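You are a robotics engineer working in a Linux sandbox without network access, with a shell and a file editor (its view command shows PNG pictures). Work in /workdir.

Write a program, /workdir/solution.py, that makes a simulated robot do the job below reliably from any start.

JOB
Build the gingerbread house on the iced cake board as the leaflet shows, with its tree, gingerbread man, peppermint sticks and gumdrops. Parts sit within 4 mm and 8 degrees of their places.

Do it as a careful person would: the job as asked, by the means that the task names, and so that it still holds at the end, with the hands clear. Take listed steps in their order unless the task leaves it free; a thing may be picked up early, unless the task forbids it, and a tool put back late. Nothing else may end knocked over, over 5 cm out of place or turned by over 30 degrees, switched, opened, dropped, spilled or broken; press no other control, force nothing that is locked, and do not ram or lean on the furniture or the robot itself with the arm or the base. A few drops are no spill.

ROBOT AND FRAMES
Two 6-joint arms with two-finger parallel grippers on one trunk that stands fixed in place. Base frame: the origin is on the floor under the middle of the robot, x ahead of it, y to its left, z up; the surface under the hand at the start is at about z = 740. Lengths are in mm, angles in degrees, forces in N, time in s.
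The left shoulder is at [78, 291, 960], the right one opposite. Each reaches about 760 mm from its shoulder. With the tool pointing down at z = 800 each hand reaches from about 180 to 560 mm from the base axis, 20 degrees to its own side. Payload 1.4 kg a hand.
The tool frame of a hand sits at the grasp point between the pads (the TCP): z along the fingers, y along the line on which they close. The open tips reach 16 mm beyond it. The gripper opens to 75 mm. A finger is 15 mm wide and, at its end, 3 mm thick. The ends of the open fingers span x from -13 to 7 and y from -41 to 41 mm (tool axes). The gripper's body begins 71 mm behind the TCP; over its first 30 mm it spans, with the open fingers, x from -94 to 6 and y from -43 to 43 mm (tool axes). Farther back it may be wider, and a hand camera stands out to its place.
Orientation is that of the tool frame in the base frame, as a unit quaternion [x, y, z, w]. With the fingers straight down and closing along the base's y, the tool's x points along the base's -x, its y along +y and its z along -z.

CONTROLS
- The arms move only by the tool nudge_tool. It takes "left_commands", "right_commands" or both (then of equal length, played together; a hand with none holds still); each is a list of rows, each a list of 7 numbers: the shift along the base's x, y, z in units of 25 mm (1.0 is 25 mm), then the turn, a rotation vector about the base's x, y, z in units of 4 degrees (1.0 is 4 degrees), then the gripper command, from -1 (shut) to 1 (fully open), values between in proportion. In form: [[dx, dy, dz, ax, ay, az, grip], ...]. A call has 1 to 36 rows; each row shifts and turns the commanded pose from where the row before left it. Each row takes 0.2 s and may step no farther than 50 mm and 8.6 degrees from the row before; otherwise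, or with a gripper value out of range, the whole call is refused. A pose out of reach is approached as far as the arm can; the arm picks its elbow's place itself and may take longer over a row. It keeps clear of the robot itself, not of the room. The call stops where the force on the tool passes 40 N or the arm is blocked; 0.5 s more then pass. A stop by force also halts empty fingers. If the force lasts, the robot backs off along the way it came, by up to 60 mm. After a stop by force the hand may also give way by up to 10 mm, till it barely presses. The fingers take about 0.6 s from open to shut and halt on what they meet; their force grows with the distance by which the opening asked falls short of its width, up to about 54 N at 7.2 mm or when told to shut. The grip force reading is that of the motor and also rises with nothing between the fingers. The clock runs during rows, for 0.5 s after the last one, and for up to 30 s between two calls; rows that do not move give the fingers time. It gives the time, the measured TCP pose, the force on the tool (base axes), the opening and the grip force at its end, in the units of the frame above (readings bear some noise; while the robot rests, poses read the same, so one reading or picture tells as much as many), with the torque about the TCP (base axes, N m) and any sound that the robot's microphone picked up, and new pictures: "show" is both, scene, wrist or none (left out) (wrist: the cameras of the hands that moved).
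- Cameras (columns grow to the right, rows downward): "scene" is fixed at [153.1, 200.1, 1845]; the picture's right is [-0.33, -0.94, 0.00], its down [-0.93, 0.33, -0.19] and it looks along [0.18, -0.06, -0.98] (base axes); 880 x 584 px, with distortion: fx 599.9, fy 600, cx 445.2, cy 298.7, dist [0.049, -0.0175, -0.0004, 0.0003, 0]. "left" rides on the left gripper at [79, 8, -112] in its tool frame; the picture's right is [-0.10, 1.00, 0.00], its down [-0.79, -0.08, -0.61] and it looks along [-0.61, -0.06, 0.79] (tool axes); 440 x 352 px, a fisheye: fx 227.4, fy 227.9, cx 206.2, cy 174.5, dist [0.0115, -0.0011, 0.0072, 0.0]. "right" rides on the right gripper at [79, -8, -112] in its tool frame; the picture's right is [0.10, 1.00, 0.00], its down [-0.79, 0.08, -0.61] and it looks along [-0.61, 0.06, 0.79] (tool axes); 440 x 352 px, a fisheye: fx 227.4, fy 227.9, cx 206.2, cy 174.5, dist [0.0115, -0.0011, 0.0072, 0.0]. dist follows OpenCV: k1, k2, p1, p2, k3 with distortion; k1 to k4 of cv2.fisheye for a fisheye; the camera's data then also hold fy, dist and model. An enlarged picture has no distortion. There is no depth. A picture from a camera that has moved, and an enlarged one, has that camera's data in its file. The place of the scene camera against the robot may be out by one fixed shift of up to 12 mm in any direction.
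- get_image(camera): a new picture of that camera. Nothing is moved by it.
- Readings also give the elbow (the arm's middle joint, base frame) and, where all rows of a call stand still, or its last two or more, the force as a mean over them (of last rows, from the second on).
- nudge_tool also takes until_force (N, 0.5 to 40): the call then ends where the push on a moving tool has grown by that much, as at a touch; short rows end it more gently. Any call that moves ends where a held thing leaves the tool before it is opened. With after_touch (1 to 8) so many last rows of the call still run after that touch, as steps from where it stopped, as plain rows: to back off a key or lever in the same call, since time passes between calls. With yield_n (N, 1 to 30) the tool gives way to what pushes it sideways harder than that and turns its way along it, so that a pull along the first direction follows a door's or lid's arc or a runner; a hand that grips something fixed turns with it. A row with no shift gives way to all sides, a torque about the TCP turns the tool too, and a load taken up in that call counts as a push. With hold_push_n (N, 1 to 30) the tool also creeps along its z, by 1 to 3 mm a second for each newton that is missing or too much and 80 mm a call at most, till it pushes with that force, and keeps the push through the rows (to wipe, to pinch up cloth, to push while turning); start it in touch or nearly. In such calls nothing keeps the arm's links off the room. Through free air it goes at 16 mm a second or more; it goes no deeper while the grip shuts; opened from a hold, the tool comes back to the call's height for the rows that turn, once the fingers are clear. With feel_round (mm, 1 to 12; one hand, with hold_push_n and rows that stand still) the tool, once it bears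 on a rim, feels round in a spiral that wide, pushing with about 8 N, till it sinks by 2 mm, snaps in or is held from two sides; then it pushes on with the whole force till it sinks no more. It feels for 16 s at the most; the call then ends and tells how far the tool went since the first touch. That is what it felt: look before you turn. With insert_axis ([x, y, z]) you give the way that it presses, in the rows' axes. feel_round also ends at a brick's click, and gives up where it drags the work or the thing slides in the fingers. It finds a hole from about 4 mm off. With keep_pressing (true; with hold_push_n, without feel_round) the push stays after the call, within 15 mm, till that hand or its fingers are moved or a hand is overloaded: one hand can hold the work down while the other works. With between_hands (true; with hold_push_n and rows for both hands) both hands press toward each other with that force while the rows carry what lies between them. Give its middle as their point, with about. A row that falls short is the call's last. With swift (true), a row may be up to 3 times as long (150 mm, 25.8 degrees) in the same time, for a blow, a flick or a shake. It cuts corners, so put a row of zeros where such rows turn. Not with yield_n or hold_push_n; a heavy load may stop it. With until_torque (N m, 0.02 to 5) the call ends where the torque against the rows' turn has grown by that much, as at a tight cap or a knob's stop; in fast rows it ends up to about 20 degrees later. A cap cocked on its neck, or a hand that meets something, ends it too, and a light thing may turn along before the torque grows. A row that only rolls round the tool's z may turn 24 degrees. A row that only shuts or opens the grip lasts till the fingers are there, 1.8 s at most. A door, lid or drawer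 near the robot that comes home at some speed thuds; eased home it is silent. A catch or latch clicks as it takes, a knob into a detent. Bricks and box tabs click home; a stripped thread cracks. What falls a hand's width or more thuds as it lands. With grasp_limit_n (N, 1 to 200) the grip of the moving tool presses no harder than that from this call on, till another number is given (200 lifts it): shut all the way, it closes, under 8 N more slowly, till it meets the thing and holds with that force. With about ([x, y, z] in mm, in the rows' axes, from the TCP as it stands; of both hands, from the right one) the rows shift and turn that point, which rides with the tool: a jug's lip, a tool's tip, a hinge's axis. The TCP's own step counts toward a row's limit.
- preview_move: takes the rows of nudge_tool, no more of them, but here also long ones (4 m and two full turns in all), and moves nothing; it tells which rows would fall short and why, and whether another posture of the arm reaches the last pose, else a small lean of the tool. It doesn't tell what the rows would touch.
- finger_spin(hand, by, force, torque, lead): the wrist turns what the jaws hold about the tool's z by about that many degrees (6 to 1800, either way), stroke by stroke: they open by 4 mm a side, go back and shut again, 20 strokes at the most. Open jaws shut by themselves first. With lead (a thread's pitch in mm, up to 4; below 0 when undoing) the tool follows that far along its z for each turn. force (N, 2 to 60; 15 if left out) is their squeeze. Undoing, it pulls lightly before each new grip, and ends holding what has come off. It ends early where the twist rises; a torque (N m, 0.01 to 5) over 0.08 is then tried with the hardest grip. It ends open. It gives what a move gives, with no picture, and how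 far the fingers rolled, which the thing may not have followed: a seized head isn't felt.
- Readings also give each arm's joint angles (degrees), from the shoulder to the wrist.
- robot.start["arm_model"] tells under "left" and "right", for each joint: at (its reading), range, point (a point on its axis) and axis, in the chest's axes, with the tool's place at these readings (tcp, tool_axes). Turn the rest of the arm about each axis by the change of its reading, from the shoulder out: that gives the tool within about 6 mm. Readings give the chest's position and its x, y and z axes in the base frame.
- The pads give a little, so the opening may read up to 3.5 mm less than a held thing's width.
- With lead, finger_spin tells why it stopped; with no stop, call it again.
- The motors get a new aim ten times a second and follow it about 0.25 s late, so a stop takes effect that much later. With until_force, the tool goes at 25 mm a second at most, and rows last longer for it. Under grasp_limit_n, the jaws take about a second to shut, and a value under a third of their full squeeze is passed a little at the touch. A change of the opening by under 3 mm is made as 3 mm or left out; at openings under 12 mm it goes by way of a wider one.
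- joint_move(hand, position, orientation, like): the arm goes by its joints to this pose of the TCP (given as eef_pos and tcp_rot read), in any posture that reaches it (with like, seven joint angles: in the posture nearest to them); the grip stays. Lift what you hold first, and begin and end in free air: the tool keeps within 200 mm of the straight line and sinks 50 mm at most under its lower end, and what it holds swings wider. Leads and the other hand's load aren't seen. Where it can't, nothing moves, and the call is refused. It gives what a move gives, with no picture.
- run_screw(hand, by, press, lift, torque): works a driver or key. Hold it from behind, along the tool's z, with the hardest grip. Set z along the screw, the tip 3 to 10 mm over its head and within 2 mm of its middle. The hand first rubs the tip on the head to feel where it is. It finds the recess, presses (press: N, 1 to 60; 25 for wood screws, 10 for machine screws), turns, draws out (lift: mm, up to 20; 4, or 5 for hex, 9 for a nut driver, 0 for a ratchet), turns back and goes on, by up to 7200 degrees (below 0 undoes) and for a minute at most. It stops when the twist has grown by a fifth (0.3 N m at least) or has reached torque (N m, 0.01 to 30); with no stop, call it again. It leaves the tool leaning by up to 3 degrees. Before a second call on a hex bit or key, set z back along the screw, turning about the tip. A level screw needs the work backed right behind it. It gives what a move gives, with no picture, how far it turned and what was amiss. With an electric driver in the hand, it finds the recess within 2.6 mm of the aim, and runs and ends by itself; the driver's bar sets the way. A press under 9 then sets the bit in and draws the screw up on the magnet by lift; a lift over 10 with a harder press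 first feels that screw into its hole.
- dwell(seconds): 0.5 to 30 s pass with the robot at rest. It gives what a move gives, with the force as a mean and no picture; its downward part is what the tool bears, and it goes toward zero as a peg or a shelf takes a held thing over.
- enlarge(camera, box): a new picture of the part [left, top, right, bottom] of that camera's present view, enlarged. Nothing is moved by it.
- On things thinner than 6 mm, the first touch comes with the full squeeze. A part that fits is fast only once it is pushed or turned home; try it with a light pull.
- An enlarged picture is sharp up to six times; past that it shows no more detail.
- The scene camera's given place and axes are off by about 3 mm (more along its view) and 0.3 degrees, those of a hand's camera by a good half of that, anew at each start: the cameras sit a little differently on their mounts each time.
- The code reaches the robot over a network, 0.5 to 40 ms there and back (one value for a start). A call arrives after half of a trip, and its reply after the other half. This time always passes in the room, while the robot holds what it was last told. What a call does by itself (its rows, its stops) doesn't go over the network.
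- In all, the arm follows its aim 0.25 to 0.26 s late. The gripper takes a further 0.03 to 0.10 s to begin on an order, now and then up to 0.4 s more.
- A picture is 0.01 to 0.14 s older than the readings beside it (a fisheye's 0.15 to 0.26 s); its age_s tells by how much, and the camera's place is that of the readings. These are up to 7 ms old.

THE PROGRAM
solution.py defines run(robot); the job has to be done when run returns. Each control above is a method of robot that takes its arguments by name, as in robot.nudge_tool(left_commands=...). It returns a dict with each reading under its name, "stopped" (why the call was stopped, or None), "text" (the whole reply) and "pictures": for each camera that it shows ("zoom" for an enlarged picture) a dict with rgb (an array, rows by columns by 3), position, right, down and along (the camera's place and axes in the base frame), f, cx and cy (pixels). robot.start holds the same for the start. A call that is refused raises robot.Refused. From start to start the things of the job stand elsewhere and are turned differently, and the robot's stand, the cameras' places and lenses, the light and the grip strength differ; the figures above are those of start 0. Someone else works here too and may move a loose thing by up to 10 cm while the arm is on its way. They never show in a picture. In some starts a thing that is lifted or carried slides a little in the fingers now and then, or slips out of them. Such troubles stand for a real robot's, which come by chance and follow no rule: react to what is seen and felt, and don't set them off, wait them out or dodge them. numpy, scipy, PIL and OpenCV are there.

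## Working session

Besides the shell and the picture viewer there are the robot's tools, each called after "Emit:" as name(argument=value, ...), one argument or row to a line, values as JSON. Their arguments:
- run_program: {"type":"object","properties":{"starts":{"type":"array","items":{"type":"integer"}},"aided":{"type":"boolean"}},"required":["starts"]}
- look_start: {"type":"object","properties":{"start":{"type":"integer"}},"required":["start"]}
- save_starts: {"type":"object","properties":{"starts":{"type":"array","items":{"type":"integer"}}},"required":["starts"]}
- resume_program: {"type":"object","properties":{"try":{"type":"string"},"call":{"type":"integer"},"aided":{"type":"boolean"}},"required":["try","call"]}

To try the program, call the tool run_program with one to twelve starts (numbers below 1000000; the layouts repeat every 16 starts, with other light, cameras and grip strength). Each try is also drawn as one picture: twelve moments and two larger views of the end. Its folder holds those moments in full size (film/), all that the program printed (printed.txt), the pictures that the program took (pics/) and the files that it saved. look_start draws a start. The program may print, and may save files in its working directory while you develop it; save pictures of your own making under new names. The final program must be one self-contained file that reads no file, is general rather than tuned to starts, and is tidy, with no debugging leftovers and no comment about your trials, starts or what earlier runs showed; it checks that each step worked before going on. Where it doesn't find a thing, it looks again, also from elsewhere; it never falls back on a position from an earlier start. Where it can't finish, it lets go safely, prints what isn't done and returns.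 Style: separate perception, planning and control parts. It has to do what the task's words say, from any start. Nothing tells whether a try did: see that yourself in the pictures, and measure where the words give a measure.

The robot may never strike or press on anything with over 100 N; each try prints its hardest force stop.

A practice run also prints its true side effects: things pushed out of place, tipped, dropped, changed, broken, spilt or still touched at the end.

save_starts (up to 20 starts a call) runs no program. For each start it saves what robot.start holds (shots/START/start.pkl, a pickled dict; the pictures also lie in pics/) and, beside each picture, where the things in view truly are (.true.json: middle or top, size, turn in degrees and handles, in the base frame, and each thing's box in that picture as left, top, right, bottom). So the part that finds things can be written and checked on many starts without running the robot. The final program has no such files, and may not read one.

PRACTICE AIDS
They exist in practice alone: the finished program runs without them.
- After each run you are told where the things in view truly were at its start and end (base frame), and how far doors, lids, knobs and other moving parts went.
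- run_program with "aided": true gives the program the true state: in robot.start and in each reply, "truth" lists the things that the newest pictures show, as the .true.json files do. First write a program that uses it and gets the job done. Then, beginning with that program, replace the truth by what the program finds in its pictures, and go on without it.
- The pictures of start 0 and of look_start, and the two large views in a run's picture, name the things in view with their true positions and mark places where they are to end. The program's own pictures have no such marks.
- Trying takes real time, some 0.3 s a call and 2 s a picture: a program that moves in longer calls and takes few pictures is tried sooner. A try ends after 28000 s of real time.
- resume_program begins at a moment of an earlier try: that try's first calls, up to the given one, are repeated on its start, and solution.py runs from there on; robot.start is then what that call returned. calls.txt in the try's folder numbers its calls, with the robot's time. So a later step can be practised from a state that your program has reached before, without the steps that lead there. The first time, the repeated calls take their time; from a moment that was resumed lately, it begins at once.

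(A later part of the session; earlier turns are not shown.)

```bash
cd /workdir/dev; cat src/c_hand.py src/i_space.py src/g_arm.py
```

```text
from b_kit import *

# ======================================================================================
# The hand's shape, in the tool frame
# ======================================================================================

# A finger, level by level: z, its least x, its thickness. Its front is flat.
FINGER_LEVELS = [(-62, -92, 24.4), (-53, -92, 23.9), (-35, -39, 16.7), (-23, -31, 11.4), (-11, -23.4, 6.9),
                 (1, -15.5, 4.9), (11.3, -6.3, 3.0), (13.3, -4.3, 2.5)]
FINGER_FRONT, WIDEST = 6.2, 75.0
FINGERS = {side: loft([(z, x, FINGER_FRONT, min(0, side * t), max(0, side * t)) for z, x, t in FINGER_LEVELS], HAND)
           for side in (1, -1)}
PALM = block((-97, -43, -96), (6, 43, -62), UNSURE) + block((-73, -29, -200), (-15, 29, -96), UNSURE)


def ball_row(first, last, radius):
    count = int(np.linalg.norm(np.subtract(last, first)) / (1.1 * radius)) + 2
    return np.c_[np.linspace(first, last, count), np.full(count, radius)]


# Balls (x, y, z, radius) that fill the hand; those of a finger are counted from its pad.
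FINGER_BALLS = np.vstack([ball_row((back + r, r, z), (7 - r, r, z), r) for z, back, r in (
    (14, -6, 2), (11, -8.5, 2), (7.5, -11.5, 2.2), (4, -14.5, 2.5), (0, -17.5, 2.8), (-5, -21, 3.2), (-11, -25, 3.8),
    (-18, -30, 5), (-27, -37, 7), (-39, -58, 9.5), (-54, -96, 13))])
PALM_BALLS = np.vstack([*(ball_row((-80, y, -79), (-11, y, -79), 19) for y in (-26, 0, 26)),
                        ball_row((-46, 0, -115), (-44, 0, -175), 34), (-84, 0, -97, 19),
                        ball_row((-15, 0, -125), (66, 0, -125), 13), (83, 0, -122, 24)])


def hand_balls(gap):
    pad = FINGER_BALLS + (0, gap / 2, 0, 0)
    return np.vstack([pad, pad * (1, -1, 1, 1), PALM_BALLS])
from h_scene import *

# ======================================================================================
# Planning: free space, routes and viewpoints
# ======================================================================================

BACKDROP_TOP = 1030.0
LIMIT_MARGIN = np.radians([3, 3, 6, 2, 4, 7])
FAR, ARMS_APART, WRIST_BULGE = 60.0, 46.0, 28.0
TUCKED = np.radians([0, -25, 100, 83, 90, 0])


def carried(T, points):
    """Points of the tool's frame under each of many tool poses."""
    return points @ T[:, :3, :3].transpose(0, 2, 1) + T[:, None, :3, 3]


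def arm_balls(arm, postures, gap):
    """Centres (for each posture) and radii of the balls that fill a hand and then the arm's links."""
    joints, T = arm.linkage.frames(postures)
    hand = hand_balls(gap)
    links = [np.linspace(joints[:, i], joints[:, i + 1], count, axis=1) for i, count in enumerate((8, 8, 3))]
    return np.concatenate([carried(T, hand[:, :3]), *links], axis=1), np.r_[hand[:, 3], np.full(19, 42.0)]


def bulk(arm, postures, gap):
    """Centres and radii of the few large balls by which the arms keep clear of each other."""
    centres, radii = arm_balls(arm, postures, gap)
    tips = carried(arm.linkage.tool(postures), np.array([(0, 0, 0), (-25, 0, -35)]))
    return np.concatenate([centres[:, radii > 15], tips], axis=1), np.r_[radii[radii > 15], gap / 2 + 12, gap / 2 + 18]


def off_mount(points):
    """How far points, given in its frame, are from the plate that carries the arms."""
    return np.linalg.norm(np.maximum(np.maximum(MOUNT_LOW - points, points - MOUNT_HIGH), 0), axis=-1)


def within_limits(arm, postures, share=1.0):
    low, high = arm.limits.T
    with np.errstate(invalid="ignore"):
        return np.all((postures > low + share * LIMIT_MARGIN) & (postures < high - share * LIMIT_MARGIN), axis=-1)


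class Space:
    """The room that one arm has among the things, the table, the backdrop and the robot itself."""

    def __init__(self, scene, arm, without=(), other_postures=None):
        self.scene, self.arm = scene, arm
        things = [b for b in scene.unseen or scene.things if b not in without and arm.tool not in b.chain()]
        self.tree = cKDTree(np.vstack([np.zeros(3), *(apply(b.world, surface(b.mesh, 4.0)[0]) for b in things)]))
        other = scene.other(arm)
        self.others = np.array([(*other.linkage.base, 60)])
        for posture in [other.posture] if other_postures is None else other_postures:
            centres, radii = bulk(other, posture[None], other.gap)
            self.others = np.vstack([self.others, np.c_[centres[0], radii]])

    def things_at(self, centres):
        return np.minimum(self.tree.query(centres, distance_upper_bound=FAR + 42)[0], centres[..., 2] - TABLE_Z)

    def room_at(self, centres):
        x, y, z = np.moveaxis(centres, -1, 0)
        backdrop = np.maximum(self.scene.backdrop(y, z) - x, z - BACKDROP_TOP)
        return np.minimum(backdrop, off_mount(apply(inverse(self.scene.mount.world), centres)))

    def allowed(self, postures, gap):
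        """How far each posture is from where the robot, going by its own readings, stops short of its plate."""
        centres, radii = arm_balls(self.arm, postures - self.arm.bias, gap)
        return np.min(off_mount(centres) - radii - WRIST_BULGE * (np.arange(len(radii)) >= len(radii) - 3), axis=1)

    def robot_at(self, centres):
        return np.min(np.linalg.norm(centres[..., None, :] - self.others[:, :3], axis=-1) - self.others[:, 3], axis=-1)

    def apart(self, postures, gap):
        """How much farther from the other arm each posture is than the robot insists on."""
        centres, radii = bulk(self.arm, postures, gap)
        return np.min(self.robot_at(centres) - radii, axis=1) - ARMS_APART

    def clearance(self, postures, gap, load=None):
        """The least distance to anything, for each posture; load is points in the tool's frame."""
        postures = np.reshape(postures, (-1, 6))
        if not np.all(np.isfinite(postures)):
            return np.full(len(postures), -FAR)
        centres, radii = arm_balls(self.arm, postures, gap)
        hand, upper_arm = slice(0, -19), slice(-19, -11)
        large = radii > 7
        trunk = np.concatenate([centres[:, upper_arm], np.tile(self.arm.linkage.base - 55 * Z, (len(centres), 1, 1))], 1)
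        own = np.linalg.norm(centres[:, hand][:, large[hand], None] - trunk[:, None], axis=-1).min(axis=-1) - 42
        found = [self.things_at(centres) - radii, self.room_at(centres) - radii,
                 np.c_[self.apart(postures, gap), 2 * self.allowed(postures, gap)], own - radii[hand][large[hand]]]
        if load is not None:
            points = carried(self.arm.linkage.tool(postures), load)
            found += [self.things_at(points), self.room_at(points), self.robot_at(points[:, ::8]) - 12]
        self.found = found  # DEV
        return np.minimum(np.concatenate(found, axis=1).min(axis=1), FAR)

    def is_open(self, first, last, gap, load, margin):
        """Whether the joints can go straight from one posture to another; the ends may be tighter than the way."""
        count = int(np.max(np.abs(last - first) * (550, 550, 450, 300, 200, 130)) / 10) + 2
        postures = np.linspace(first, last, count)
        tips = self.arm.linkage.tool(postures)[:, :3, 3]
        found = self.clearance(postures, gap, load)
        ends = [found[i] - 2 + 0.25 * np.linalg.norm(tips - tips[i], axis=1) for i in (0, -1)]
        return bool(np.all(found >= np.minimum(margin, np.minimum(*ends))))

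    def route(self, first, last, gap, load=None, margin=22.0):
        """Postures to pass between two postures, or None; it rises over things, or draws the arm in."""
        def escapes(posture):
            T = self.arm.linkage.tool(posture)
            raised = [self.arm.linkage.posture(shift(z=h) @ T) for h in (35, 80, 130)]
            raised += [posture - np.radians([0, a, b, 0, 0, 0]) for a, b in ((8, 0), (16, 0), (20, -8), (28, 0))]
            tucked = np.r_[posture[0], TUCKED[1:4], posture[4:]]
            ways = [[]] + [[q] for q in raised if within_limits(self.arm, q)]
            return ways + [way + [tucked] for way in ways]

        @lru_cache(maxsize=None)
        def open_leg(a, b):
            return self.is_open(np.array(a), np.array(b), gap, load, margin)

        ways = [[first, *a, *b[::-1], last] for a in escapes(first) for b in escapes(last)]
        for way in sorted(ways, key=lambda w: np.sum(np.abs(np.diff(w, axis=0))[:, :4].max(axis=1) + 0.1)):
            stops = way[1:-1]
            if np.all(self.clearance(stops, gap, load) >= margin) if stops else True:
                if all(open_leg(tuple(a), tuple(b)) for a, b in zip(way, way[1:])):
                    return stops
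        return None


def viewpoints(arm, target, distances, elevations, rolls=(0,), row=80):
    """Postures, with their camera poses, that show the target in the clear upper half of the picture."""
    heading = np.degrees(np.arctan2(*(target - arm.linkage.base)[1::-1]))
    aside = turn(X, np.degrees((row - arm.lens.centre[1]) / arm.lens.f[1]))
    cameras = np.array([shift(*target) @ turn(Z, heading + azimuth + 90) @ turn(X, 90 + elevation) @ turn(Z, roll)
                        @ shift(z=-distance) @ aside for azimuth, elevation, distance, roll
                        in product(range(-120, 121, 20), elevations, distances, rolls)])
    postures = arm.linkage.posture(cameras @ inverse(arm.camera.local))
    good = within_limits(arm, postures)
    return postures[good], cameras[good]


def load_of(arm):
    """Points of the part that an arm holds, in the tool's frame."""
    return apply(arm.held.local, surface(arm.held.mesh, 8.0)[0]) if arm.held else None


def spread_out(postures, count):
    """So many postures that differ most from each other, in an order that makes a short tour."""
    scaled = postures * (1, 1, 1, 1, 1, 0.6)
    chosen = [int(np.argmin(np.linalg.norm(scaled - scaled.mean(axis=0), axis=1)))]
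    while len(chosen) < min(count, len(postures)):
        chosen.append(int(np.linalg.norm(scaled[:, None] - scaled[chosen], axis=2).min(axis=1).argmax()))
    tour = [chosen.pop(0)]
    while chosen:
        tour.append(chosen.pop(int(np.abs(scaled[chosen] - scaled[tour[-1]]).max(axis=1).argmin())))
    return postures[tour]


def watching_postures(scene, arm, points, normals, lowest=0.0, other_postures=None, count=14):
    """Postures from which an arm's camera shows much of a surface, the best first; long normals count for more."""
    middle = points.mean(axis=0)
    nearest = max(210, 2.2 * np.linalg.norm(points - middle, axis=1).max())
    postures, cameras = viewpoints(arm, middle, nearest + np.array([0, 60, 120, 190]), (20, 30, 40, 50, 62, 75), (-35, 0, 35))
    postures, cameras = np.vstack([postures, arm.posture]), np.concatenate([cameras, arm.camera.world[None]])
    eyes = cameras[:, :3, 3]
    facing = np.maximum(unit(eyes - middle) @ normals.T, 0)
    pixels = arm.lens.pixels(np.einsum("nji,nj->ni", cameras[:, :3, :3], middle - eyes))
    framed = np.all(np.abs(pixels - (arm.lens.centre[0], 80)) < (120, 45), axis=1)
    framed &= arm.linkage.tool(postures)[:, 2, 3] > lowest
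    ease = framed * (1 - 0.08 * np.abs(postures - arm.posture).max(axis=1)) / np.sqrt(np.linalg.norm(eyes - middle, axis=1))
    ease[-1] *= 1.25
    space, found, tried = Space(scene, arm, other_postures=other_postures), [], []
    bodies = [b for b in scene.near(middle) if b not in arm.parts]
    for i in np.argsort(-ease * facing.mean(axis=1)):
        if len(found) == count or ease[i] <= 0:
            break
        if all(np.linalg.norm(eyes[i] - eyes[k]) > 60 for k in tried) and space.clearance(postures[i], arm.gap)[0] > 25:
            rays = apply(inverse(cameras[i]), points)
            shown = Sight(Body("camera", cameras[i]), bodies).cast(unit(rays))[0] > np.linalg.norm(rays, axis=1) - 2
            tried.append(i)
            if np.sum(facing[i] * shown) > 0.15 * np.sum(facing[i]):
                found.append((ease[i] * np.mean(facing[i] * shown), i))
    return [postures[i] for _, i in sorted(found, reverse=True)]
from f_kinematics import *

# ======================================================================================
# Control: one arm with its hand and camera
# ======================================================================================

ROW_MM, ROW_DEGREES, MOST_ROWS = 25.0, 4.0, 36
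TRAVEL_PACE, CAREFUL_PACE, FINE_PACE = 34.0, 12.0, 4.0
# Friction and play leave a joint short of its aim by the same amount only if it always comes from the same side.
USUAL_SIDES = np.array([1, 1, 1, -1, 1, 1])
# An arm that swings farther inward meets the mast behind the shoulders.
LEAST_BEND, MOST_SWING = np.radians([9, 92])
RUN_UP = np.radians([0.9, 0.6, 1.2, 1.2, 1.8, 5.0])
FRICTION, SLACK = np.radians([0.1, 0.4, 0.2, 0.55, 0.25, 0.2]), np.radians(0.15)
MOST_SAG = np.radians([1.5, 2.5, 4.0, 3.5, 2.5, 3.0])
CREEP_STEP, CREEP_GAIN, ARRIVED, CLOSE_ENOUGH = 3.0, 0.5, 0.6, 0.25
# A joint that has to turn faster than this (per mm of the way) cannot be kept from turning back.
BRISK = np.radians(0.06)
# How far the tool may fall behind its aim before it counts as held up; the arm presses with about 0.8 N for each mm.
STALL, SOFT_STALL = 4.5, 2.5
# In a yielding move the arm keeps its elbow steady, and so follows a line more closely.
STEADILY = {"yield_n": 30}


class Trouble(Exception):
    """A step did not go as planned."""


class Stopped(Trouble):
    """The robot stopped a move: the hand has met something, or has lost what it held."""


class FellShort(Trouble):
    """The robot ended a move at a pose that it cannot or will not reach."""


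def pose_in(reading, hand):
    return pose(Rotation.from_quat(reading[hand + "_tcp_rot"]).as_matrix(), reading[hand + "_eef_pos"])


def camera_pose(picture):
    axes = np.array([picture["right"], picture["down"], picture["along"]]).T
    return pose(Rotation.from_matrix(axes).as_matrix(), picture["position"])


class Arm:
    """One arm. Its true posture is the one read + bias; the one read is the one aimed at + sag - friction."""

    def __init__(self, robot, hand):
        self.robot, self.hand, self.linkage = robot, hand, Linkage(robot.start, hand)
        picture = robot.start["pictures"][hand]
        self.aim = pose_in(robot.start, hand)
        self.tool = Body(hand + " hand", self.aim, PALM)
        self.camera = Body(hand + " camera", inverse(self.aim) @ camera_pose(picture), parent=self.tool)
        self.fingers = [Body("finger", np.eye(4), FINGERS[side], self.tool) for side in (1, -1)]
        self.links = [Body("link", np.eye(4), block((-36, -36, -30), (36, 36, length + 20), UNSURE))
                      for length in self.linkage.lengths[:2]]
        self.parts = [self.tool, *self.fingers, *self.links]
        self.lens = View(picture, self.camera)
        self.offsets, self.bias, self.sag, self.sides = np.zeros((4, 6))
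        self.opening, self.held = WIDEST, None
        self._note(robot.start)
        self.wanted = self.read

    def _note(self, reading):
        joints = np.radians(np.array(reading[self.hand + "_joint angles"])[Linkage.JOINTS])
        self.read = self.linkage.nearest(pose_in(reading, self.hand), joints)
        self.gap, self.squeeze = reading[self.hand + "_finger_gap"], reading[self.hand + "_finger_force"]
        for side, finger in zip((1, -1), self.fingers):
            finger.local = shift(y=side * self.gap / 2)
        self.set_bias(self.bias)

    def set_bias(self, bias):
        self.bias = bias
        joints, self.tool.local = self.linkage.frames(self.posture)
        for link, first, last in zip(self.links, joints, joints[1:]):
            along = unit(last - first)
            across = unit(np.cross(Z, along))
            link.local = pose(np.c_[across, np.cross(along, across), along], first)

    def adopt_tool_pose(self):
        """Takes the tool's pose, as pictures have corrected it, for the true one."""
        self.set_bias(self.linkage.nearest(self.tool.local, self.posture) - self.read)

    @property
    def posture(self):
        return self.read + self.bias

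    @property
    def aimed(self):
        return self.linkage.nearest(self.aim, self.read)

    @property
    def limits(self):
        limits = self.linkage.limits + self.offsets[:, None]
        limits[0, 1] = MOST_SWING
        limits[2, 0] = self.linkage.crook + LEAST_BEND + max(self.offsets[2], 0)
        return limits

    def _timed(self, postures, pace):
        """Tool poses, one for each row, along the postures: about pace mm apart, closer at both ends."""
        fine = np.vstack([np.linspace(a, b, 16, endpoint=False) for a, b in zip(postures, postures[1:])] + [postures[-1:]])
        T = self.linkage.tool(fine)
        turns = Rotation.from_matrix(T[1:, :3, :3] @ T[:-1, :3, :3].transpose(0, 2, 1)).magnitude()
        steps = np.maximum(np.linalg.norm(np.diff(T[:, :3, 3], axis=0), axis=1), 270 * turns)
        way = np.r_[0, np.cumsum(steps + 1e-9)]
        count = int(np.ceil(way[-1] / pace + min(way[-1] / pace, 2.0)))
        speed = np.minimum(np.minimum(np.arange(count) + 1, count - np.arange(count)), 3)
        marks = np.cumsum(speed) / speed.sum() * way[-1]
        return list(self.linkage.tool(np.stack([np.interp(marks, way, joint) for joint in fine.T], axis=1)))

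    def _send(self, poses, **options):
        for first in range(0, len(poses), MOST_ROWS):
            line = [self.aim, *poses[first:first + MOST_ROWS]]
            rows = [[*((b[:3, 3] - a[:3, 3]) / ROW_MM).tolist(),
                     *(np.degrees(rot_log(b @ inverse(a))) / ROW_DEGREES).tolist(), 2 * self.opening / WIDEST - 1]
                    for a, b in zip(line, line[1:])]
            try:
                reply = self.robot.nudge_tool(**{self.hand + "_commands": rows}, **options)
            except self.robot.Refused as refusal:
                log("REFUSED", refusal)
                self.wanted = self.read
                raise FellShort(str(refusal)) from refusal
            self._note(reply)
            self.aim = line[-1]
            if reply["stopped"] or "out of reach" in reply["text"]:
                log("INTERRUPTED", self.hand, reply["stopped"], [l for l in reply["text"].split("\n") if "reach" in l])
                self.aim, self.wanted = self.linkage.tool(self.read), self.read
                raise Stopped(reply["stopped"]) if reply["stopped"] else FellShort(f"the {self.hand} arm does not reach")

    def _aims(self, postures):
        """The aims for true postures: each joint is led by its friction, in the way that it turns next."""
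        aims = []
        for posture in np.array(postures) - self.bias:
            self.sides = np.clip(self.sides + (posture - self.wanted) / SLACK, -1, 1)
            aims += [q - self.sag + FRICTION * self.sides for q in (self.wanted, posture)]
            self.wanted = posture
        low, high = self.linkage.limits.T + np.radians([[0.4], [-0.4]])
        low[2] = self.linkage.crook + 0.75 * LEAST_BEND
        return np.clip(aims, low, high)

    def follow(self, *legs, **options):
        """Each leg is (true postures, pace); the arm pauses at the end of each."""
        poses, last = [], self.aimed
        for postures, pace in legs:
            aims = np.vstack([last, self._aims(postures)])
            poses += self._timed(aims, pace)
            poses, last = poses + poses[-1:], aims[-1]
        self._send(poses, **options)

    def line(self, last):
        """True postures along the straight line to a tool pose."""
        postures = [self.wanted + self.bias]
        first = self.linkage.tool(postures[0])
        for share in np.linspace(0, 1, int(gap_between(first, last)[0] / 10) + 2)[1:]:
            postures.append(self.linkage.nearest(blend(first, last, share), postures[-1]))
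        return postures[1:]

    def _onward(self, track, point, step, sides, gain):
        """Turns of the joints, none against its side, that move a point of the tool by a step and towards its track."""
        T, slopes = self.linkage.slopes(self.posture)
        miss = pose_twist(inverse(T @ shift(*point)) @ track @ shift(*point))
        miss[:3] *= max(1 - CLOSE_ENOUGH / (np.linalg.norm(miss[:3]) + 1e-9), 0)
        slopes[:3] += np.cross(slopes[3:].T, point).T
        weights = np.repeat((1, 45), 3)[:, None]
        forward = np.r_[step @ T[:3, :3], 0, 0, 0]
        plain = np.linalg.lstsq(weights * slopes, forward, rcond=None)[0]
        wish = weights[:, 0] * (forward + gain * miss * np.repeat((1, 0.5), 3))
        return sides * nnls(np.vstack([weights * slopes, 10 * np.eye(6)]) * sides, np.r_[wish, 10 * plain])[0]

    def creep(self, first, last, point=(0, 0, 0), stall=STALL):
        """Goes along the line between two true tool poses in short steps, keeping a point of the tool on its track.

        No joint turns back on the way, so that friction and play stay taken up. Tells whether the point arrived; it has
        not if it fell behind by stall.
        """
        start, way = apply(first, point), apply(last, point) - apply(first, point)
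        heading, length = unit(way), np.linalg.norm(way)

        def progress(read):
            return (apply(self.linkage.tool(read + self.bias), point) - start) @ heading

        if progress(self.wanted) < progress(self.read):
            self.wanted = self.read
        rates = self.posture - self.linkage.nearest(shift(*-heading) @ self.tool.world, self.posture)
        sides = np.where(np.where(np.abs(rates) > BRISK, rates, self.sides) < 0, -1, 1)
        while (done := progress(self.read)) < length - ARRIVED:
            behind, step = progress(self.wanted) - done, np.clip(length - done, 1.5, CREEP_STEP)
            if behind > stall:
                return False
            turns = self._onward(blend(first, last, done / length), point, step * heading, sides, CREEP_GAIN * (behind < 2))
            aims = np.array([self.aimed, self._aims([self.wanted + self.bias + turns])[-1]])
            self._send(self._timed(aims, 1.5 * CAREFUL_PACE), **STEADILY)
            miss = apply(self.tool.world, point) - start - progress(self.read) * heading  # DEV
            log("      creep", progress(self.read), progress(self.wanted) - progress(self.read), miss, np.degrees(turns))
            if progress(self.read) - done > 0.7 * step:
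                self._take_stock()
        return True

    def _take_stock(self):
        """Notes how far the joints hang off their aims, now that nothing holds the tool up."""
        self.sag, self.wanted = self.read - self.aimed + FRICTION * self.sides, self.read

    def run_up(self, posture, heading=-Z):
        """The posture from which to come to rest at this one, ready to move on along the heading."""
        T = self.linkage.tool(posture)
        rates = (self.linkage.nearest(shift(*(32 * heading)) @ T, posture) - posture) / 4
        sides = np.where(np.abs(rates) > np.radians(0.05), np.sign(rates), USUAL_SIDES)
        return posture - rates - RUN_UP * sides

    def settle(self, posture, heading=-Z, route=(), **options):
        """Comes to rest at a true posture in free air, by way of the route and a run-up."""
        legs = [([*route, self.run_up(posture, heading)], TRAVEL_PACE), ([posture], 2 * FINE_PACE)]
        self.follow(*legs, **options)
        self._take_stock()
        if np.any(np.abs(self.sag) > MOST_SAG):
            log("RESYNC", self.hand, np.degrees(self.sag))
            self.aim, self.sag = self.linkage.tool(self.read + FRICTION * self.sides), np.zeros(6)

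    def close_in(self, T, heading):
        """Comes to rest at a true tool pose nearby."""
        self.settle(self.linkage.nearest(T, self.posture), heading, **STEADILY)

    def relax(self):
        """Takes the aim back to where the tool is held up, so that it no longer presses."""
        self.wanted, self.sides = self.read, np.zeros(6)
        self._send(self._timed(np.array([self.aimed, self.read - self.sag]), CAREFUL_PACE), **STEADILY)

    def grip(self, opening, rows=3, **options):
        self.opening = float(opening)
        self._send([self.aim] * rows, **options)

    def picture(self, box=None):
        if box is None:
            return View(self.robot.get_image(camera=self.hand)["pictures"][self.hand], self.camera)
        return View(self.robot.enlarge(camera=self.hand, box=[int(v) for v in box])["pictures"]["zoom"], self.camera)

    def close_up(self, points, margin=14, least=84):
        """An enlarged picture of the part of the view that holds these points of the world."""
        pixels = self.lens.pixels(apply(inverse(self.camera.world), points))
        pixels = pixels[np.isfinite(pixels[:, 0])]
        if not len(pixels):
            return self.picture()
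        low, high = (np.clip(p, (50, 0), (370, 205)) for p in (pixels.min(axis=0) - margin, pixels.max(axis=0) + margin))
        half = np.clip((high - low) / 2, least / 2, 115)
        middle = np.clip((low + high) / 2, half, self.lens.size - half)
        return self.picture([*(middle - half), *(middle + half)])
```

```bash
cd /workdir/dev; cat src/d_vision.py src/e_search.py
```

```text
from c_hand import *

# ======================================================================================
# Perception: pictures, and fitting the outlines of known shapes to them
# ======================================================================================

# How far (pixels) edges are sought in the successive rounds of a fit.
NARROW, WIDE = (8, 5, 3), (24, 16, 10, 6, 3)
SCATTERED_FITS = 10
STEP_KERNEL = np.array([0.7, 1, 0.8, 0, -0.8, -1, -0.7]) / 2.5
LINE_KERNEL = np.array([-0.6, -0.7, -0.4, 0.2, 0.9, 1.2, 0.9, 0.2, -0.4, -0.7, -0.6]) / 2.5


class Body:
    """A frame whose pose is estimated, relative to its parent; it may carry a mesh."""

    def __init__(self, name, local, mesh=None, parent=None):
        self.name, self.local, self.mesh, self.parent = name, local, mesh, parent
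        self.squash = np.eye(4)

    @property
    def world(self):
        return self.parent.world @ self.local if self.parent else self.local

    @property
    def position(self):
        return self.world[:3, 3]

    @property
    def upright(self):
        return self.world[:3, 2]

    def chain(self):
        return [self] + (self.parent.chain() if self.parent else [])

    def attach(self, parent):
        self.local = inverse(parent.world) @ self.world if parent else self.world
        self.parent = parent


class View:
    """One picture, as chroma, with its lens and the Body of the camera that took it."""

    def __init__(self, picture, camera):
        self.camera = camera
        self.rgb = np.asarray(picture["rgb"])
        self.size = np.array(self.rgb.shape[1::-1])
        self.f = np.array([picture["f"], picture.get("fy", picture["f"])])
        self.centre = np.array([picture["cx"], picture["cy"]])
        self.model, self.dist = picture.get("model"), picture.get("dist")
        logs = np.log(cv2.GaussianBlur(self.rgb.astype(np.float32), (0, 0), 0.8) + DARK_LEVEL)
        self.chroma = np.dstack([logs[..., 0] - logs[..., 1], logs[..., 1] - logs[..., 2], logs.mean(axis=2)])

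    def fixed(self, frame=None):
        """The same picture with its camera fixed where it is now: in the world, or against a Body."""
        view = copy(self)
        view.camera = Body("camera", self.camera.world)
        view.camera.attach(frame)
        return view

    def pixels(self, points):
        """Where points in the camera's frame show; nan for those behind it."""
        xy = points[..., :2] / np.where(points[..., 2:] > 1e-3, points[..., 2:], np.nan)
        r = np.maximum(np.linalg.norm(xy, axis=-1, keepdims=True), 1e-9)
        if self.model == "fisheye":
            angle = np.arctan(r)
            xy = xy / r * angle * np.polyval([*self.dist[::-1], 1], angle ** 2)
        return xy * self.f + self.centre

    def holds(self, pixels, border=2):
        inside = np.all((pixels > border) & (pixels < self.size - 1 - border), axis=-1)
        if self.model == "fisheye":
            inside &= np.linalg.norm(pixels - self.centre, axis=-1) < FISHEYE_RADIUS
        return inside

    def sample(self, pixels, image=None):
        grid = np.nan_to_num(pixels, nan=-9.0).astype(np.float32)
        return cv2.remap(self.chroma if image is None else image, grid, None, cv2.INTER_LINEAR,
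                         borderMode=cv2.BORDER_REPLICATE)

    def ray(self, pixels):
        """The inverse of pixels, as unit rays."""
        xy = (pixels - self.centre) / self.f
        if self.model != "fisheye":
            return unit(np.concatenate([xy, np.ones_like(xy[..., :1])], axis=-1))
        angle = np.linalg.norm(xy, axis=-1, keepdims=True)
        angle /= np.polyval([*self.dist[::-1], 1], angle ** 2)
        return np.concatenate([unit(xy) * np.sin(angle), np.cos(angle)], axis=-1)


class Sight:
    """Casts rays from a camera at a set of bodies."""

    def __init__(self, camera, bodies):
        to_camera = inverse(camera.world)
        t = np.concatenate([apply(to_camera @ b.world, b.mesh.triangles) for b in bodies])
        material = np.concatenate([b.mesh.material for b in bodies])
        owner = np.concatenate([np.full(len(b.mesh.material), i) for i, b in enumerate(bodies)])
        normal = np.cross(t[:, 1] - t[:, 0], t[:, 2] - t[:, 0])
        level = np.sum(normal * t[:, 0], axis=1)
        front = (level < -1e-6) & (t[:, :, 2].max(axis=1) > 0)
        t, self.normal, self.level = t[front], normal[front], level[front]
        self.material, self.owner = material[front], owner[front]
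        self.walls = [np.cross(t[:, k], t[:, k - 1]).astype(np.float32) for k in range(3)]

    def cast(self, rays):
        """Distance, material and body index of what each unit ray meets first."""
        narrow = rays.astype(np.float32)
        hit = narrow @ self.walls[0].T >= 0
        for wall in self.walls[1:]:
            hit &= narrow @ wall.T >= 0
        ray, face = np.nonzero(hit)
        depth = self.level[face] / np.sum(self.normal[face] * rays[ray], axis=1)
        order = np.argsort(-depth)
        distance, material, owner = np.full(len(rays), 1e5), np.full(len(rays), TABLE), np.full(len(rays), -1)
        ray, face = ray[order], face[order]
        distance[ray], material[ray], owner[ray] = depth[order], self.material[face], self.owner[face]
        return distance, material, owner


class Outline:
    """Points on the visible outline of one body in one view, and the edges found for them."""

    def __init__(self, view, body, sight, search_reach):
        self.view, self.body, mesh, coarse = view, body, body.mesh, search_reach > 6
        T = inverse(view.camera.world) @ body.world
        eye = inverse(T)[:3, 3]
        self.f = min(view.f[0], np.linalg.norm(eye - mesh.ends[:, 0].mean(axis=0)) / FINEST_DETAIL)
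        period = STRIPE_PERIOD * self.f / np.linalg.norm(eye)
        self.smear = period * np.linspace(-0.44, 0.44, 9) if body.name == "stick" else (-1.5, 0, 1.5)
        facing = np.sum(mesh.sides * unit(eye - mesh.ends[:, :1]), axis=2)
        lines = (facing[:, 0] > 0.25) & (search_reach < 20)
        edges = np.nonzero(np.where(mesh.edge_material == PIPING, lines, facing[:, 0] * facing[:, 1] < 0))[0]
        a, b = apply(T, mesh.ends[edges, 0]), apply(T, mesh.ends[edges, 1])
        length = np.linalg.norm(unit(a) - unit(b), axis=1) * self.f / (7 if coarse else 5)
        marks = np.arange(0.5, length.sum())
        k = np.searchsorted(np.cumsum(length), marks)
        part = ((np.cumsum(length)[k] - marks) / length[k])[:, None]
        points = a[k] * part + b[k] * (1 - part)
        inside = view.holds(view.pixels(points), 4)
        points, k = points[inside], k[inside]
        out = unit(np.cross(points, (b - a)[k]))
        out *= np.copysign(1, np.sum(out * (mesh.sides[edges[k]].sum(axis=1) @ T[:3, :3].T), axis=1))[:, None]
        rays, reach, pixel = unit(points), np.linalg.norm(points, axis=1), 1 / self.f
        free = sight.cast(unit(rays + 0.3 * pixel * out))[0] > reach - 1.5
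        _, within, _ = sight.cast(unit(rays - 2 * pixel * out))
        _, beyond, _ = sight.cast(unit(rays + 3 * pixel * out))
        own = mesh.edge_material[edges[k]]
        step = CHROMA[own] - CHROMA[beyond]
        keep = free & np.where(own == PIPING, (within == BROWN) & (beyond == BROWN), within == own) & TRACKED[own] & (beyond != UNSURE)
        keep &= (np.linalg.norm(step, axis=1) > (LEAST_COARSE_STEP if coarse else LEAST_STEP)) & (coarse | (within != ICING))
        self.points, self.step = apply(inverse(T), points[keep]), step[keep]
        self.rays, self.out, self.is_line = rays[keep], out[keep], own[keep] == PIPING
        self.planes, self.weight = self.out, np.zeros(len(self.out))

    def search(self, reach):
        """Looks across each point, up to reach pixels, for the expected step in colour or the thin line."""
        if not len(self.points):
            return
        pixel, width = 1 / self.f, len(LINE_KERNEL) // 2
        offsets = np.arange(-reach - width, reach + width + 1.0)
        rays = self.rays[:, None] + offsets[None, :, None] * pixel * self.out[:, None]
        along = np.cross(self.rays, self.out)[:, None] * pixel
        colour = sum(self.view.sample(self.view.pixels(rays + s * along)) for s in self.smear) / len(self.smear)
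        profile = np.einsum("ntc,nc->nt", colour, self.step / np.sum(self.step ** 2, axis=1, keepdims=True))
        drop = np.where(self.is_line[:, None], *(cv2.filter2D(profile, -1, k[None]) for k in (LINE_KERNEL, STEP_KERNEL)))
        drop, offsets = drop[:, width:-width], offsets[width:-width]
        peak = (drop[:, 1:-1] >= drop[:, :-2]) & (drop[:, 1:-1] > drop[:, 2:])
        merit = peak * np.minimum(drop[:, 1:-1], 0.6) * np.exp(-0.5 * (offsets[1:-1] / reach) ** 2)
        n, best = np.arange(len(drop)), merit.argmax(axis=1) + 1
        before, at, after = drop[n, best - 1], drop[n, best], drop[n, best + 1]
        found = offsets[best] + np.clip((before - after) / (2 * (before - 2 * at + after) - 1e-9), -0.5, 0.5)
        # Blur carries the lighter side's colour into the darker side.
        lighter = colour[n, best + width + 3, 2] - colour[n, best + width - 3, 2]
        found += 0.59 * BLUR * self.view.f[0] ** -1 * self.f * lighter * ~self.is_line
        self.planes = self.out - (found * pixel)[:, None] * self.rays
        self.weight = np.clip((at - 0.15) / 0.25, 0, 1) * (merit[n, best - 1] > 0)

    def misses(self):
        """How far (pixels) each point lies outside the edge found for it."""
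        points = apply(inverse(self.view.camera.world) @ self.body.world, self.points)
        return np.sum(self.planes * unit(points), axis=1) * self.f

    def slopes(self, frame):
        """Change of the misses with a small motion of the body in the given frame's axes."""
        camera = self.view.camera.world
        points = apply(self.body.world, self.points)
        scale = self.f / np.linalg.norm(points - camera[:3, 3], axis=1)
        normals = self.planes @ camera[:3, :3].T @ frame[:3, :3]
        return np.c_[normals, np.cross(apply(inverse(frame), points), normals)] * scale[:, None]


class Fit:
    """Adjusts the poses of the free bodies till the outlines of the watched ones match the views.

    free maps a Body to the spread (mm and degrees, in its own axes) of its present pose. With scatter, a random
    generator, the fit sets out from poses that are drawn from those spreads.
    """

    def __init__(self, views, watched, others, free, reaches, scatter=None):
        self.free = list(free)
        self.start = [b.local.copy() for b in self.free]
        spread = np.concatenate([np.r_[s[:3], np.radians(s[3:])] for s in map(np.array, free.values())])
        self.prior = np.diag(1 / np.maximum(spread, 1e-6) ** 2)
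        if scatter:
            for body, change in zip(self.free, scatter.normal(0, 1.5 * spread).reshape(-1, 6)):
                body.local = body.local @ twist_pose(change)
        bodies = [b for b in dict.fromkeys([*watched, *others]) if b.mesh]
        for reach in reaches:
            sights = {camera: Sight(camera, bodies) for camera in {v.camera for v in views}}
            self.outlines = [Outline(v, b, sights[v.camera], reach) for v in views for b in watched]
            self.outlines = [o for o in self.outlines if len(o.points)]
            for outline in self.outlines:
                outline.search(reach)
            for scale in np.maximum(np.array([0.6, 0.35, 0.2, 0.15]) * reach, 0.8):
                self._step(scale)

    def _step(self, scale):
        offset = np.concatenate([pose_twist(inverse(T) @ b.local) for T, b in zip(self.start, self.free)])
        information, pull = self.prior.copy(), self.prior @ offset
        for outline in self.outlines:
            miss = outline.misses()
            weight = outline.weight / (1 + (miss / scale) ** 2) ** 2 / EDGE_NOISE ** 2
            slopes = np.zeros((len(miss), len(offset)))
            for i, body in enumerate(self.free):
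                sign = (body in outline.body.chain()) - (body in outline.view.camera.chain())
                if sign:
                    slopes[:, 6 * i:6 * i + 6] = sign * outline.slopes(body.world)
            information += slopes.T @ (slopes * weight[:, None])
            pull += slopes.T @ (weight * miss)
        for body, change in zip(self.free, -np.linalg.solve(information, pull).reshape(-1, 6)):
            body.local = body.local @ twist_pose(change)

    def support(self, bodies, camera=None):
        """How many outline points of the bodies lie on an edge, and their share of all their points."""
        chosen = [o for o in self.outlines if o.body in bodies and camera in (None, o.view.camera)]
        good = sum(int(np.sum((o.weight > 0.3) & (np.abs(o.misses()) < 1.8))) for o in chosen)
        return good, good / max(sum(len(o.points) for o in chosen), 1)

    def closeness(self, body):
        """From 0 to 1: how closely a body's outline follows the edges."""
        merits = [o.weight / (1 + o.misses() ** 2) for o in self.outlines if o.body is body]
        return float(np.mean(np.concatenate(merits))) if merits else 0.0


def best_fit(views, watched, others, free, enough=0.0):
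    """The fit that the views support best, of several; more are tried while too little of the first watched body shows."""
    start, results = [b.local for b in free], []
    for reaches, scatter in [(NARROW, None), (WIDE, None), *[(WIDE, np.random.default_rng(0))] * SCATTERED_FITS]:
        for body, local in zip(free, start):
            body.local = local
        fit = Fit(views, watched, others, free, reaches, scatter)
        good, share = fit.support(watched)
        results.append((good * share, fit.support(watched[:1])[1], fit, [b.local for b in free]))
        _, share, fit, poses = max(results, key=lambda result: result[0])
        if len(results) > 1 and share >= enough:
            break
    if len(results) > 2: log("    scattered", len(results), results[1][1], share)  # DEV
    for body, local in zip(free, poses):
        body.local = local
    return fit
from d_vision import *

# ======================================================================================
# Perception: finding things on the table by their colours
# ======================================================================================

WORK_AREA = np.array([(140, -600), (730, 640)])
CELL, LAYER = 4.0, 8.0


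class Snapshot:
    """A view, fixed in the world, with the colours of the pixels that nothing known covers."""

    def __init__(self, view, tint, known):
        self.view, self.tint, self.free = view.fixed(), tint, np.ones(view.size[::-1], np.float32)
        self.cover(known)

    def cover(self, bodies, border=3):
        view = self.view
        coarse = np.stack(np.meshgrid(*(np.arange(2, n, 4.0) for n in view.size)), axis=-1)
        owner = Sight(view.camera, bodies).cast(view.ray(coarse.reshape(-1, 2)))[2]
        free = cv2.erode(np.float32(owner < 0).reshape(coarse.shape[:2]), np.ones((border, border)))
        self.free *= cv2.resize(free, tuple(map(int, view.size)), interpolation=cv2.INTER_NEAREST)

    def pixels(self, points):
        return self.view.pixels(apply(inverse(self.view.camera.world), points))

    def sample(self, points):
        """The colour at each point of the world, and whether it is in sight."""
        pixels = self.pixels(points)
        return self.view.sample(pixels) - self.tint, self.view.holds(pixels) * self.view.sample(pixels, self.free)


def table_tint(snapshots):
    """The commonest colour in the lighter half of what shows where the table is bound to be."""
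    points = np.stack(np.meshgrid(np.arange(260, 500, 6.0), np.arange(-480, 560, 6.0), TABLE_Z), axis=-1)[:, :, 0]
    shown = [colour[seen > 0.5] for colour, seen in (s.sample(points) for s in snapshots) if seen.sum() > 100]
    colours = np.vstack([colour[colour[:, 2] > np.median(colour[:, 2]), :2] for colour in shown])
    tint = np.median(colours, axis=0)
    for reach in (0.1, 0.06, 0.04):
        tint = np.median(colours[np.linalg.norm(colours - tint, axis=1) < reach], axis=0)
    return np.r_[tint, 0].astype(np.float32)


def table_outline(snapshots):
    """The half planes (a, b, c with ax + by + c < 0) round all that shows the table's colour."""
    points = np.stack(np.meshgrid(*(np.arange(a, b, 6.0) for a, b in WORK_AREA.T), TABLE_Z), axis=-1)[:, :, 0]
    votes = sum(seen * np.where(np.linalg.norm(colour[..., :2], axis=-1) < 0.08, 1, -0.7)
                for colour, seen in (s.sample(points) for s in snapshots))
    plain = cv2.morphologyEx(np.uint8(votes > 0.5), cv2.MORPH_OPEN, np.ones((7, 7)))
    return ConvexHull(points[plain > 0][:, :2]).equations


def likeness(colour, material):
    """From 0 to 1: how well colours suit a material."""
    own, colour = CHROMA[material, :2], colour[..., :2]
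    along, across = colour @ own / (own @ own), colour @ (own[1], -own[0]) / (own @ own)
    width = 0.3 * np.clip(along, 0.5, 1.5)
    return np.clip(2 * along - 0.5, 0, 1) * np.clip(2.2 - 0.8 * along, 0, 1) * np.exp(-0.5 * (across / width) ** 2)


@lru_cache(maxsize=None)
def colour_marks(mesh):
    """(material, points) for each colour that a shape shows from above, the chief one first; and points round it."""
    points, normals, materials = surface(mesh, 4.0)
    above = Sight(Body("above", shift(z=2000) @ turn(X, 180)), [Body("shape", np.eye(4), mesh)])
    rays = (points + 0.3 * normals) * (1, -1, -1) + (0, 0, 2000)
    shown = TRACKED[materials] & (normals[:, 2] > -0.3) & (above.cast(unit(rays))[0] > np.linalg.norm(rays, axis=1) - 45)
    low, high = points.min(axis=0) - 8, points.max(axis=0) + 8
    corners = np.array([(x, y, low[2] + 8) for x, y in (low[:2], (high[0], low[1]), high[:2], (low[0], high[1]))])
    around = np.linspace(corners, np.roll(corners, 1, axis=0), 10, endpoint=False).reshape(-1, 3)
    shares = np.bincount(materials[shown]) / shown.sum()
    order = np.random.default_rng(0).permutation(len(points))
    return [(m, points[order][(shown & (materials == m))[order]][:56])
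            for m in np.argsort(-shares) if shares[m] > 0.04], around


class ColourField:
    """How well a set of snapshots suits a shape's colours over an area of the table, layer by layer."""

    def __init__(self, snapshots, area, mesh):
        self.snapshots, (self.marks, self.around) = snapshots, colour_marks(mesh)
        self.pad = int((np.linalg.norm(np.abs(mesh.triangles).max(axis=(0, 1))[:2]) + 20) / CELL)
        self.x, self.y = (np.arange(a - self.pad * CELL, b + self.pad * CELL, CELL) for a, b in np.transpose(area))
        self.layers = {}

    def _layer(self, layer):
        """For each material: the summed likeness and the count of views, cell by cell, at one height."""
        if layer not in self.layers:
            points = np.stack(np.broadcast_arrays(self.x[:, None], self.y, TABLE_Z + layer * LAYER), axis=-1)
            sums = {material: np.zeros((len(self.x), len(self.y), 2), np.float32) for material, _ in self.marks}
            for snapshot in self.snapshots:
                i, j = np.nonzero(snapshot.view.holds(snapshot.pixels(points[::8, ::8])))
                if len(i):
                    cells = tuple(slice(max(8 * k.min() - 12, 0), 8 * k.max() + 13) for k in (i, j))
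                    colour, seen = snapshot.sample(points[cells])
                    for material, total in sums.items():
                        total[cells] += np.dstack([likeness(colour, material) * seen, seen])
            self.layers[layer] = {material: cv2.GaussianBlur(total, (0, 0), 0.8) for material, total in sums.items()}
        return self.layers[layer]

    def _share(self, material, points):
        """For a shape's origin at each cell: the mean likeness at its points."""
        rows, columns = len(self.x) - 2 * self.pad, len(self.y) - 2 * self.pad
        sums = np.zeros((rows, columns, 2), np.float32)
        for i, j, layer in np.round(points / (CELL, CELL, LAYER) + (self.pad, self.pad, 0)).astype(int):
            sums += self._layer(layer)[material][i:i + rows, j:j + columns]
        return sums[..., 0] / np.maximum(sums[..., 1], 0.6 * len(points))

    def candidates(self, height, yaws, count, allowed):
        """The best (score, pose) pairs for the shape, standing at that height."""
        marks, scores = self.marks, []
        for yaw in yaws:
            T = shift(z=height - TABLE_Z) @ turn(Z, yaw)
            inside = np.prod([self._share(material, apply(T, points)) + 0.02 for material, points in marks], axis=0)
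            scores.append(inside ** (1 / len(marks)) * (1 - self._share(marks[0][0], apply(T, self.around))))
        scores, found = np.array(scores) * allowed(self.x[self.pad:-self.pad, None], self.y[self.pad:-self.pad]), []
        for _ in range(count):
            k, i, j = np.unravel_index(scores.argmax(), scores.shape)
            found.append((float(scores[k, i, j]), shift(self.x[i + self.pad], self.y[j + self.pad], height) @ turn(Z, yaws[k])))
            alike = np.abs((np.array(yaws) - yaws[k] + 180) % 360 - 180) < 25
            scores[alike, max(i - 5, 0):i + 6, max(j - 5, 0):j + 6] = 0
        return found
```

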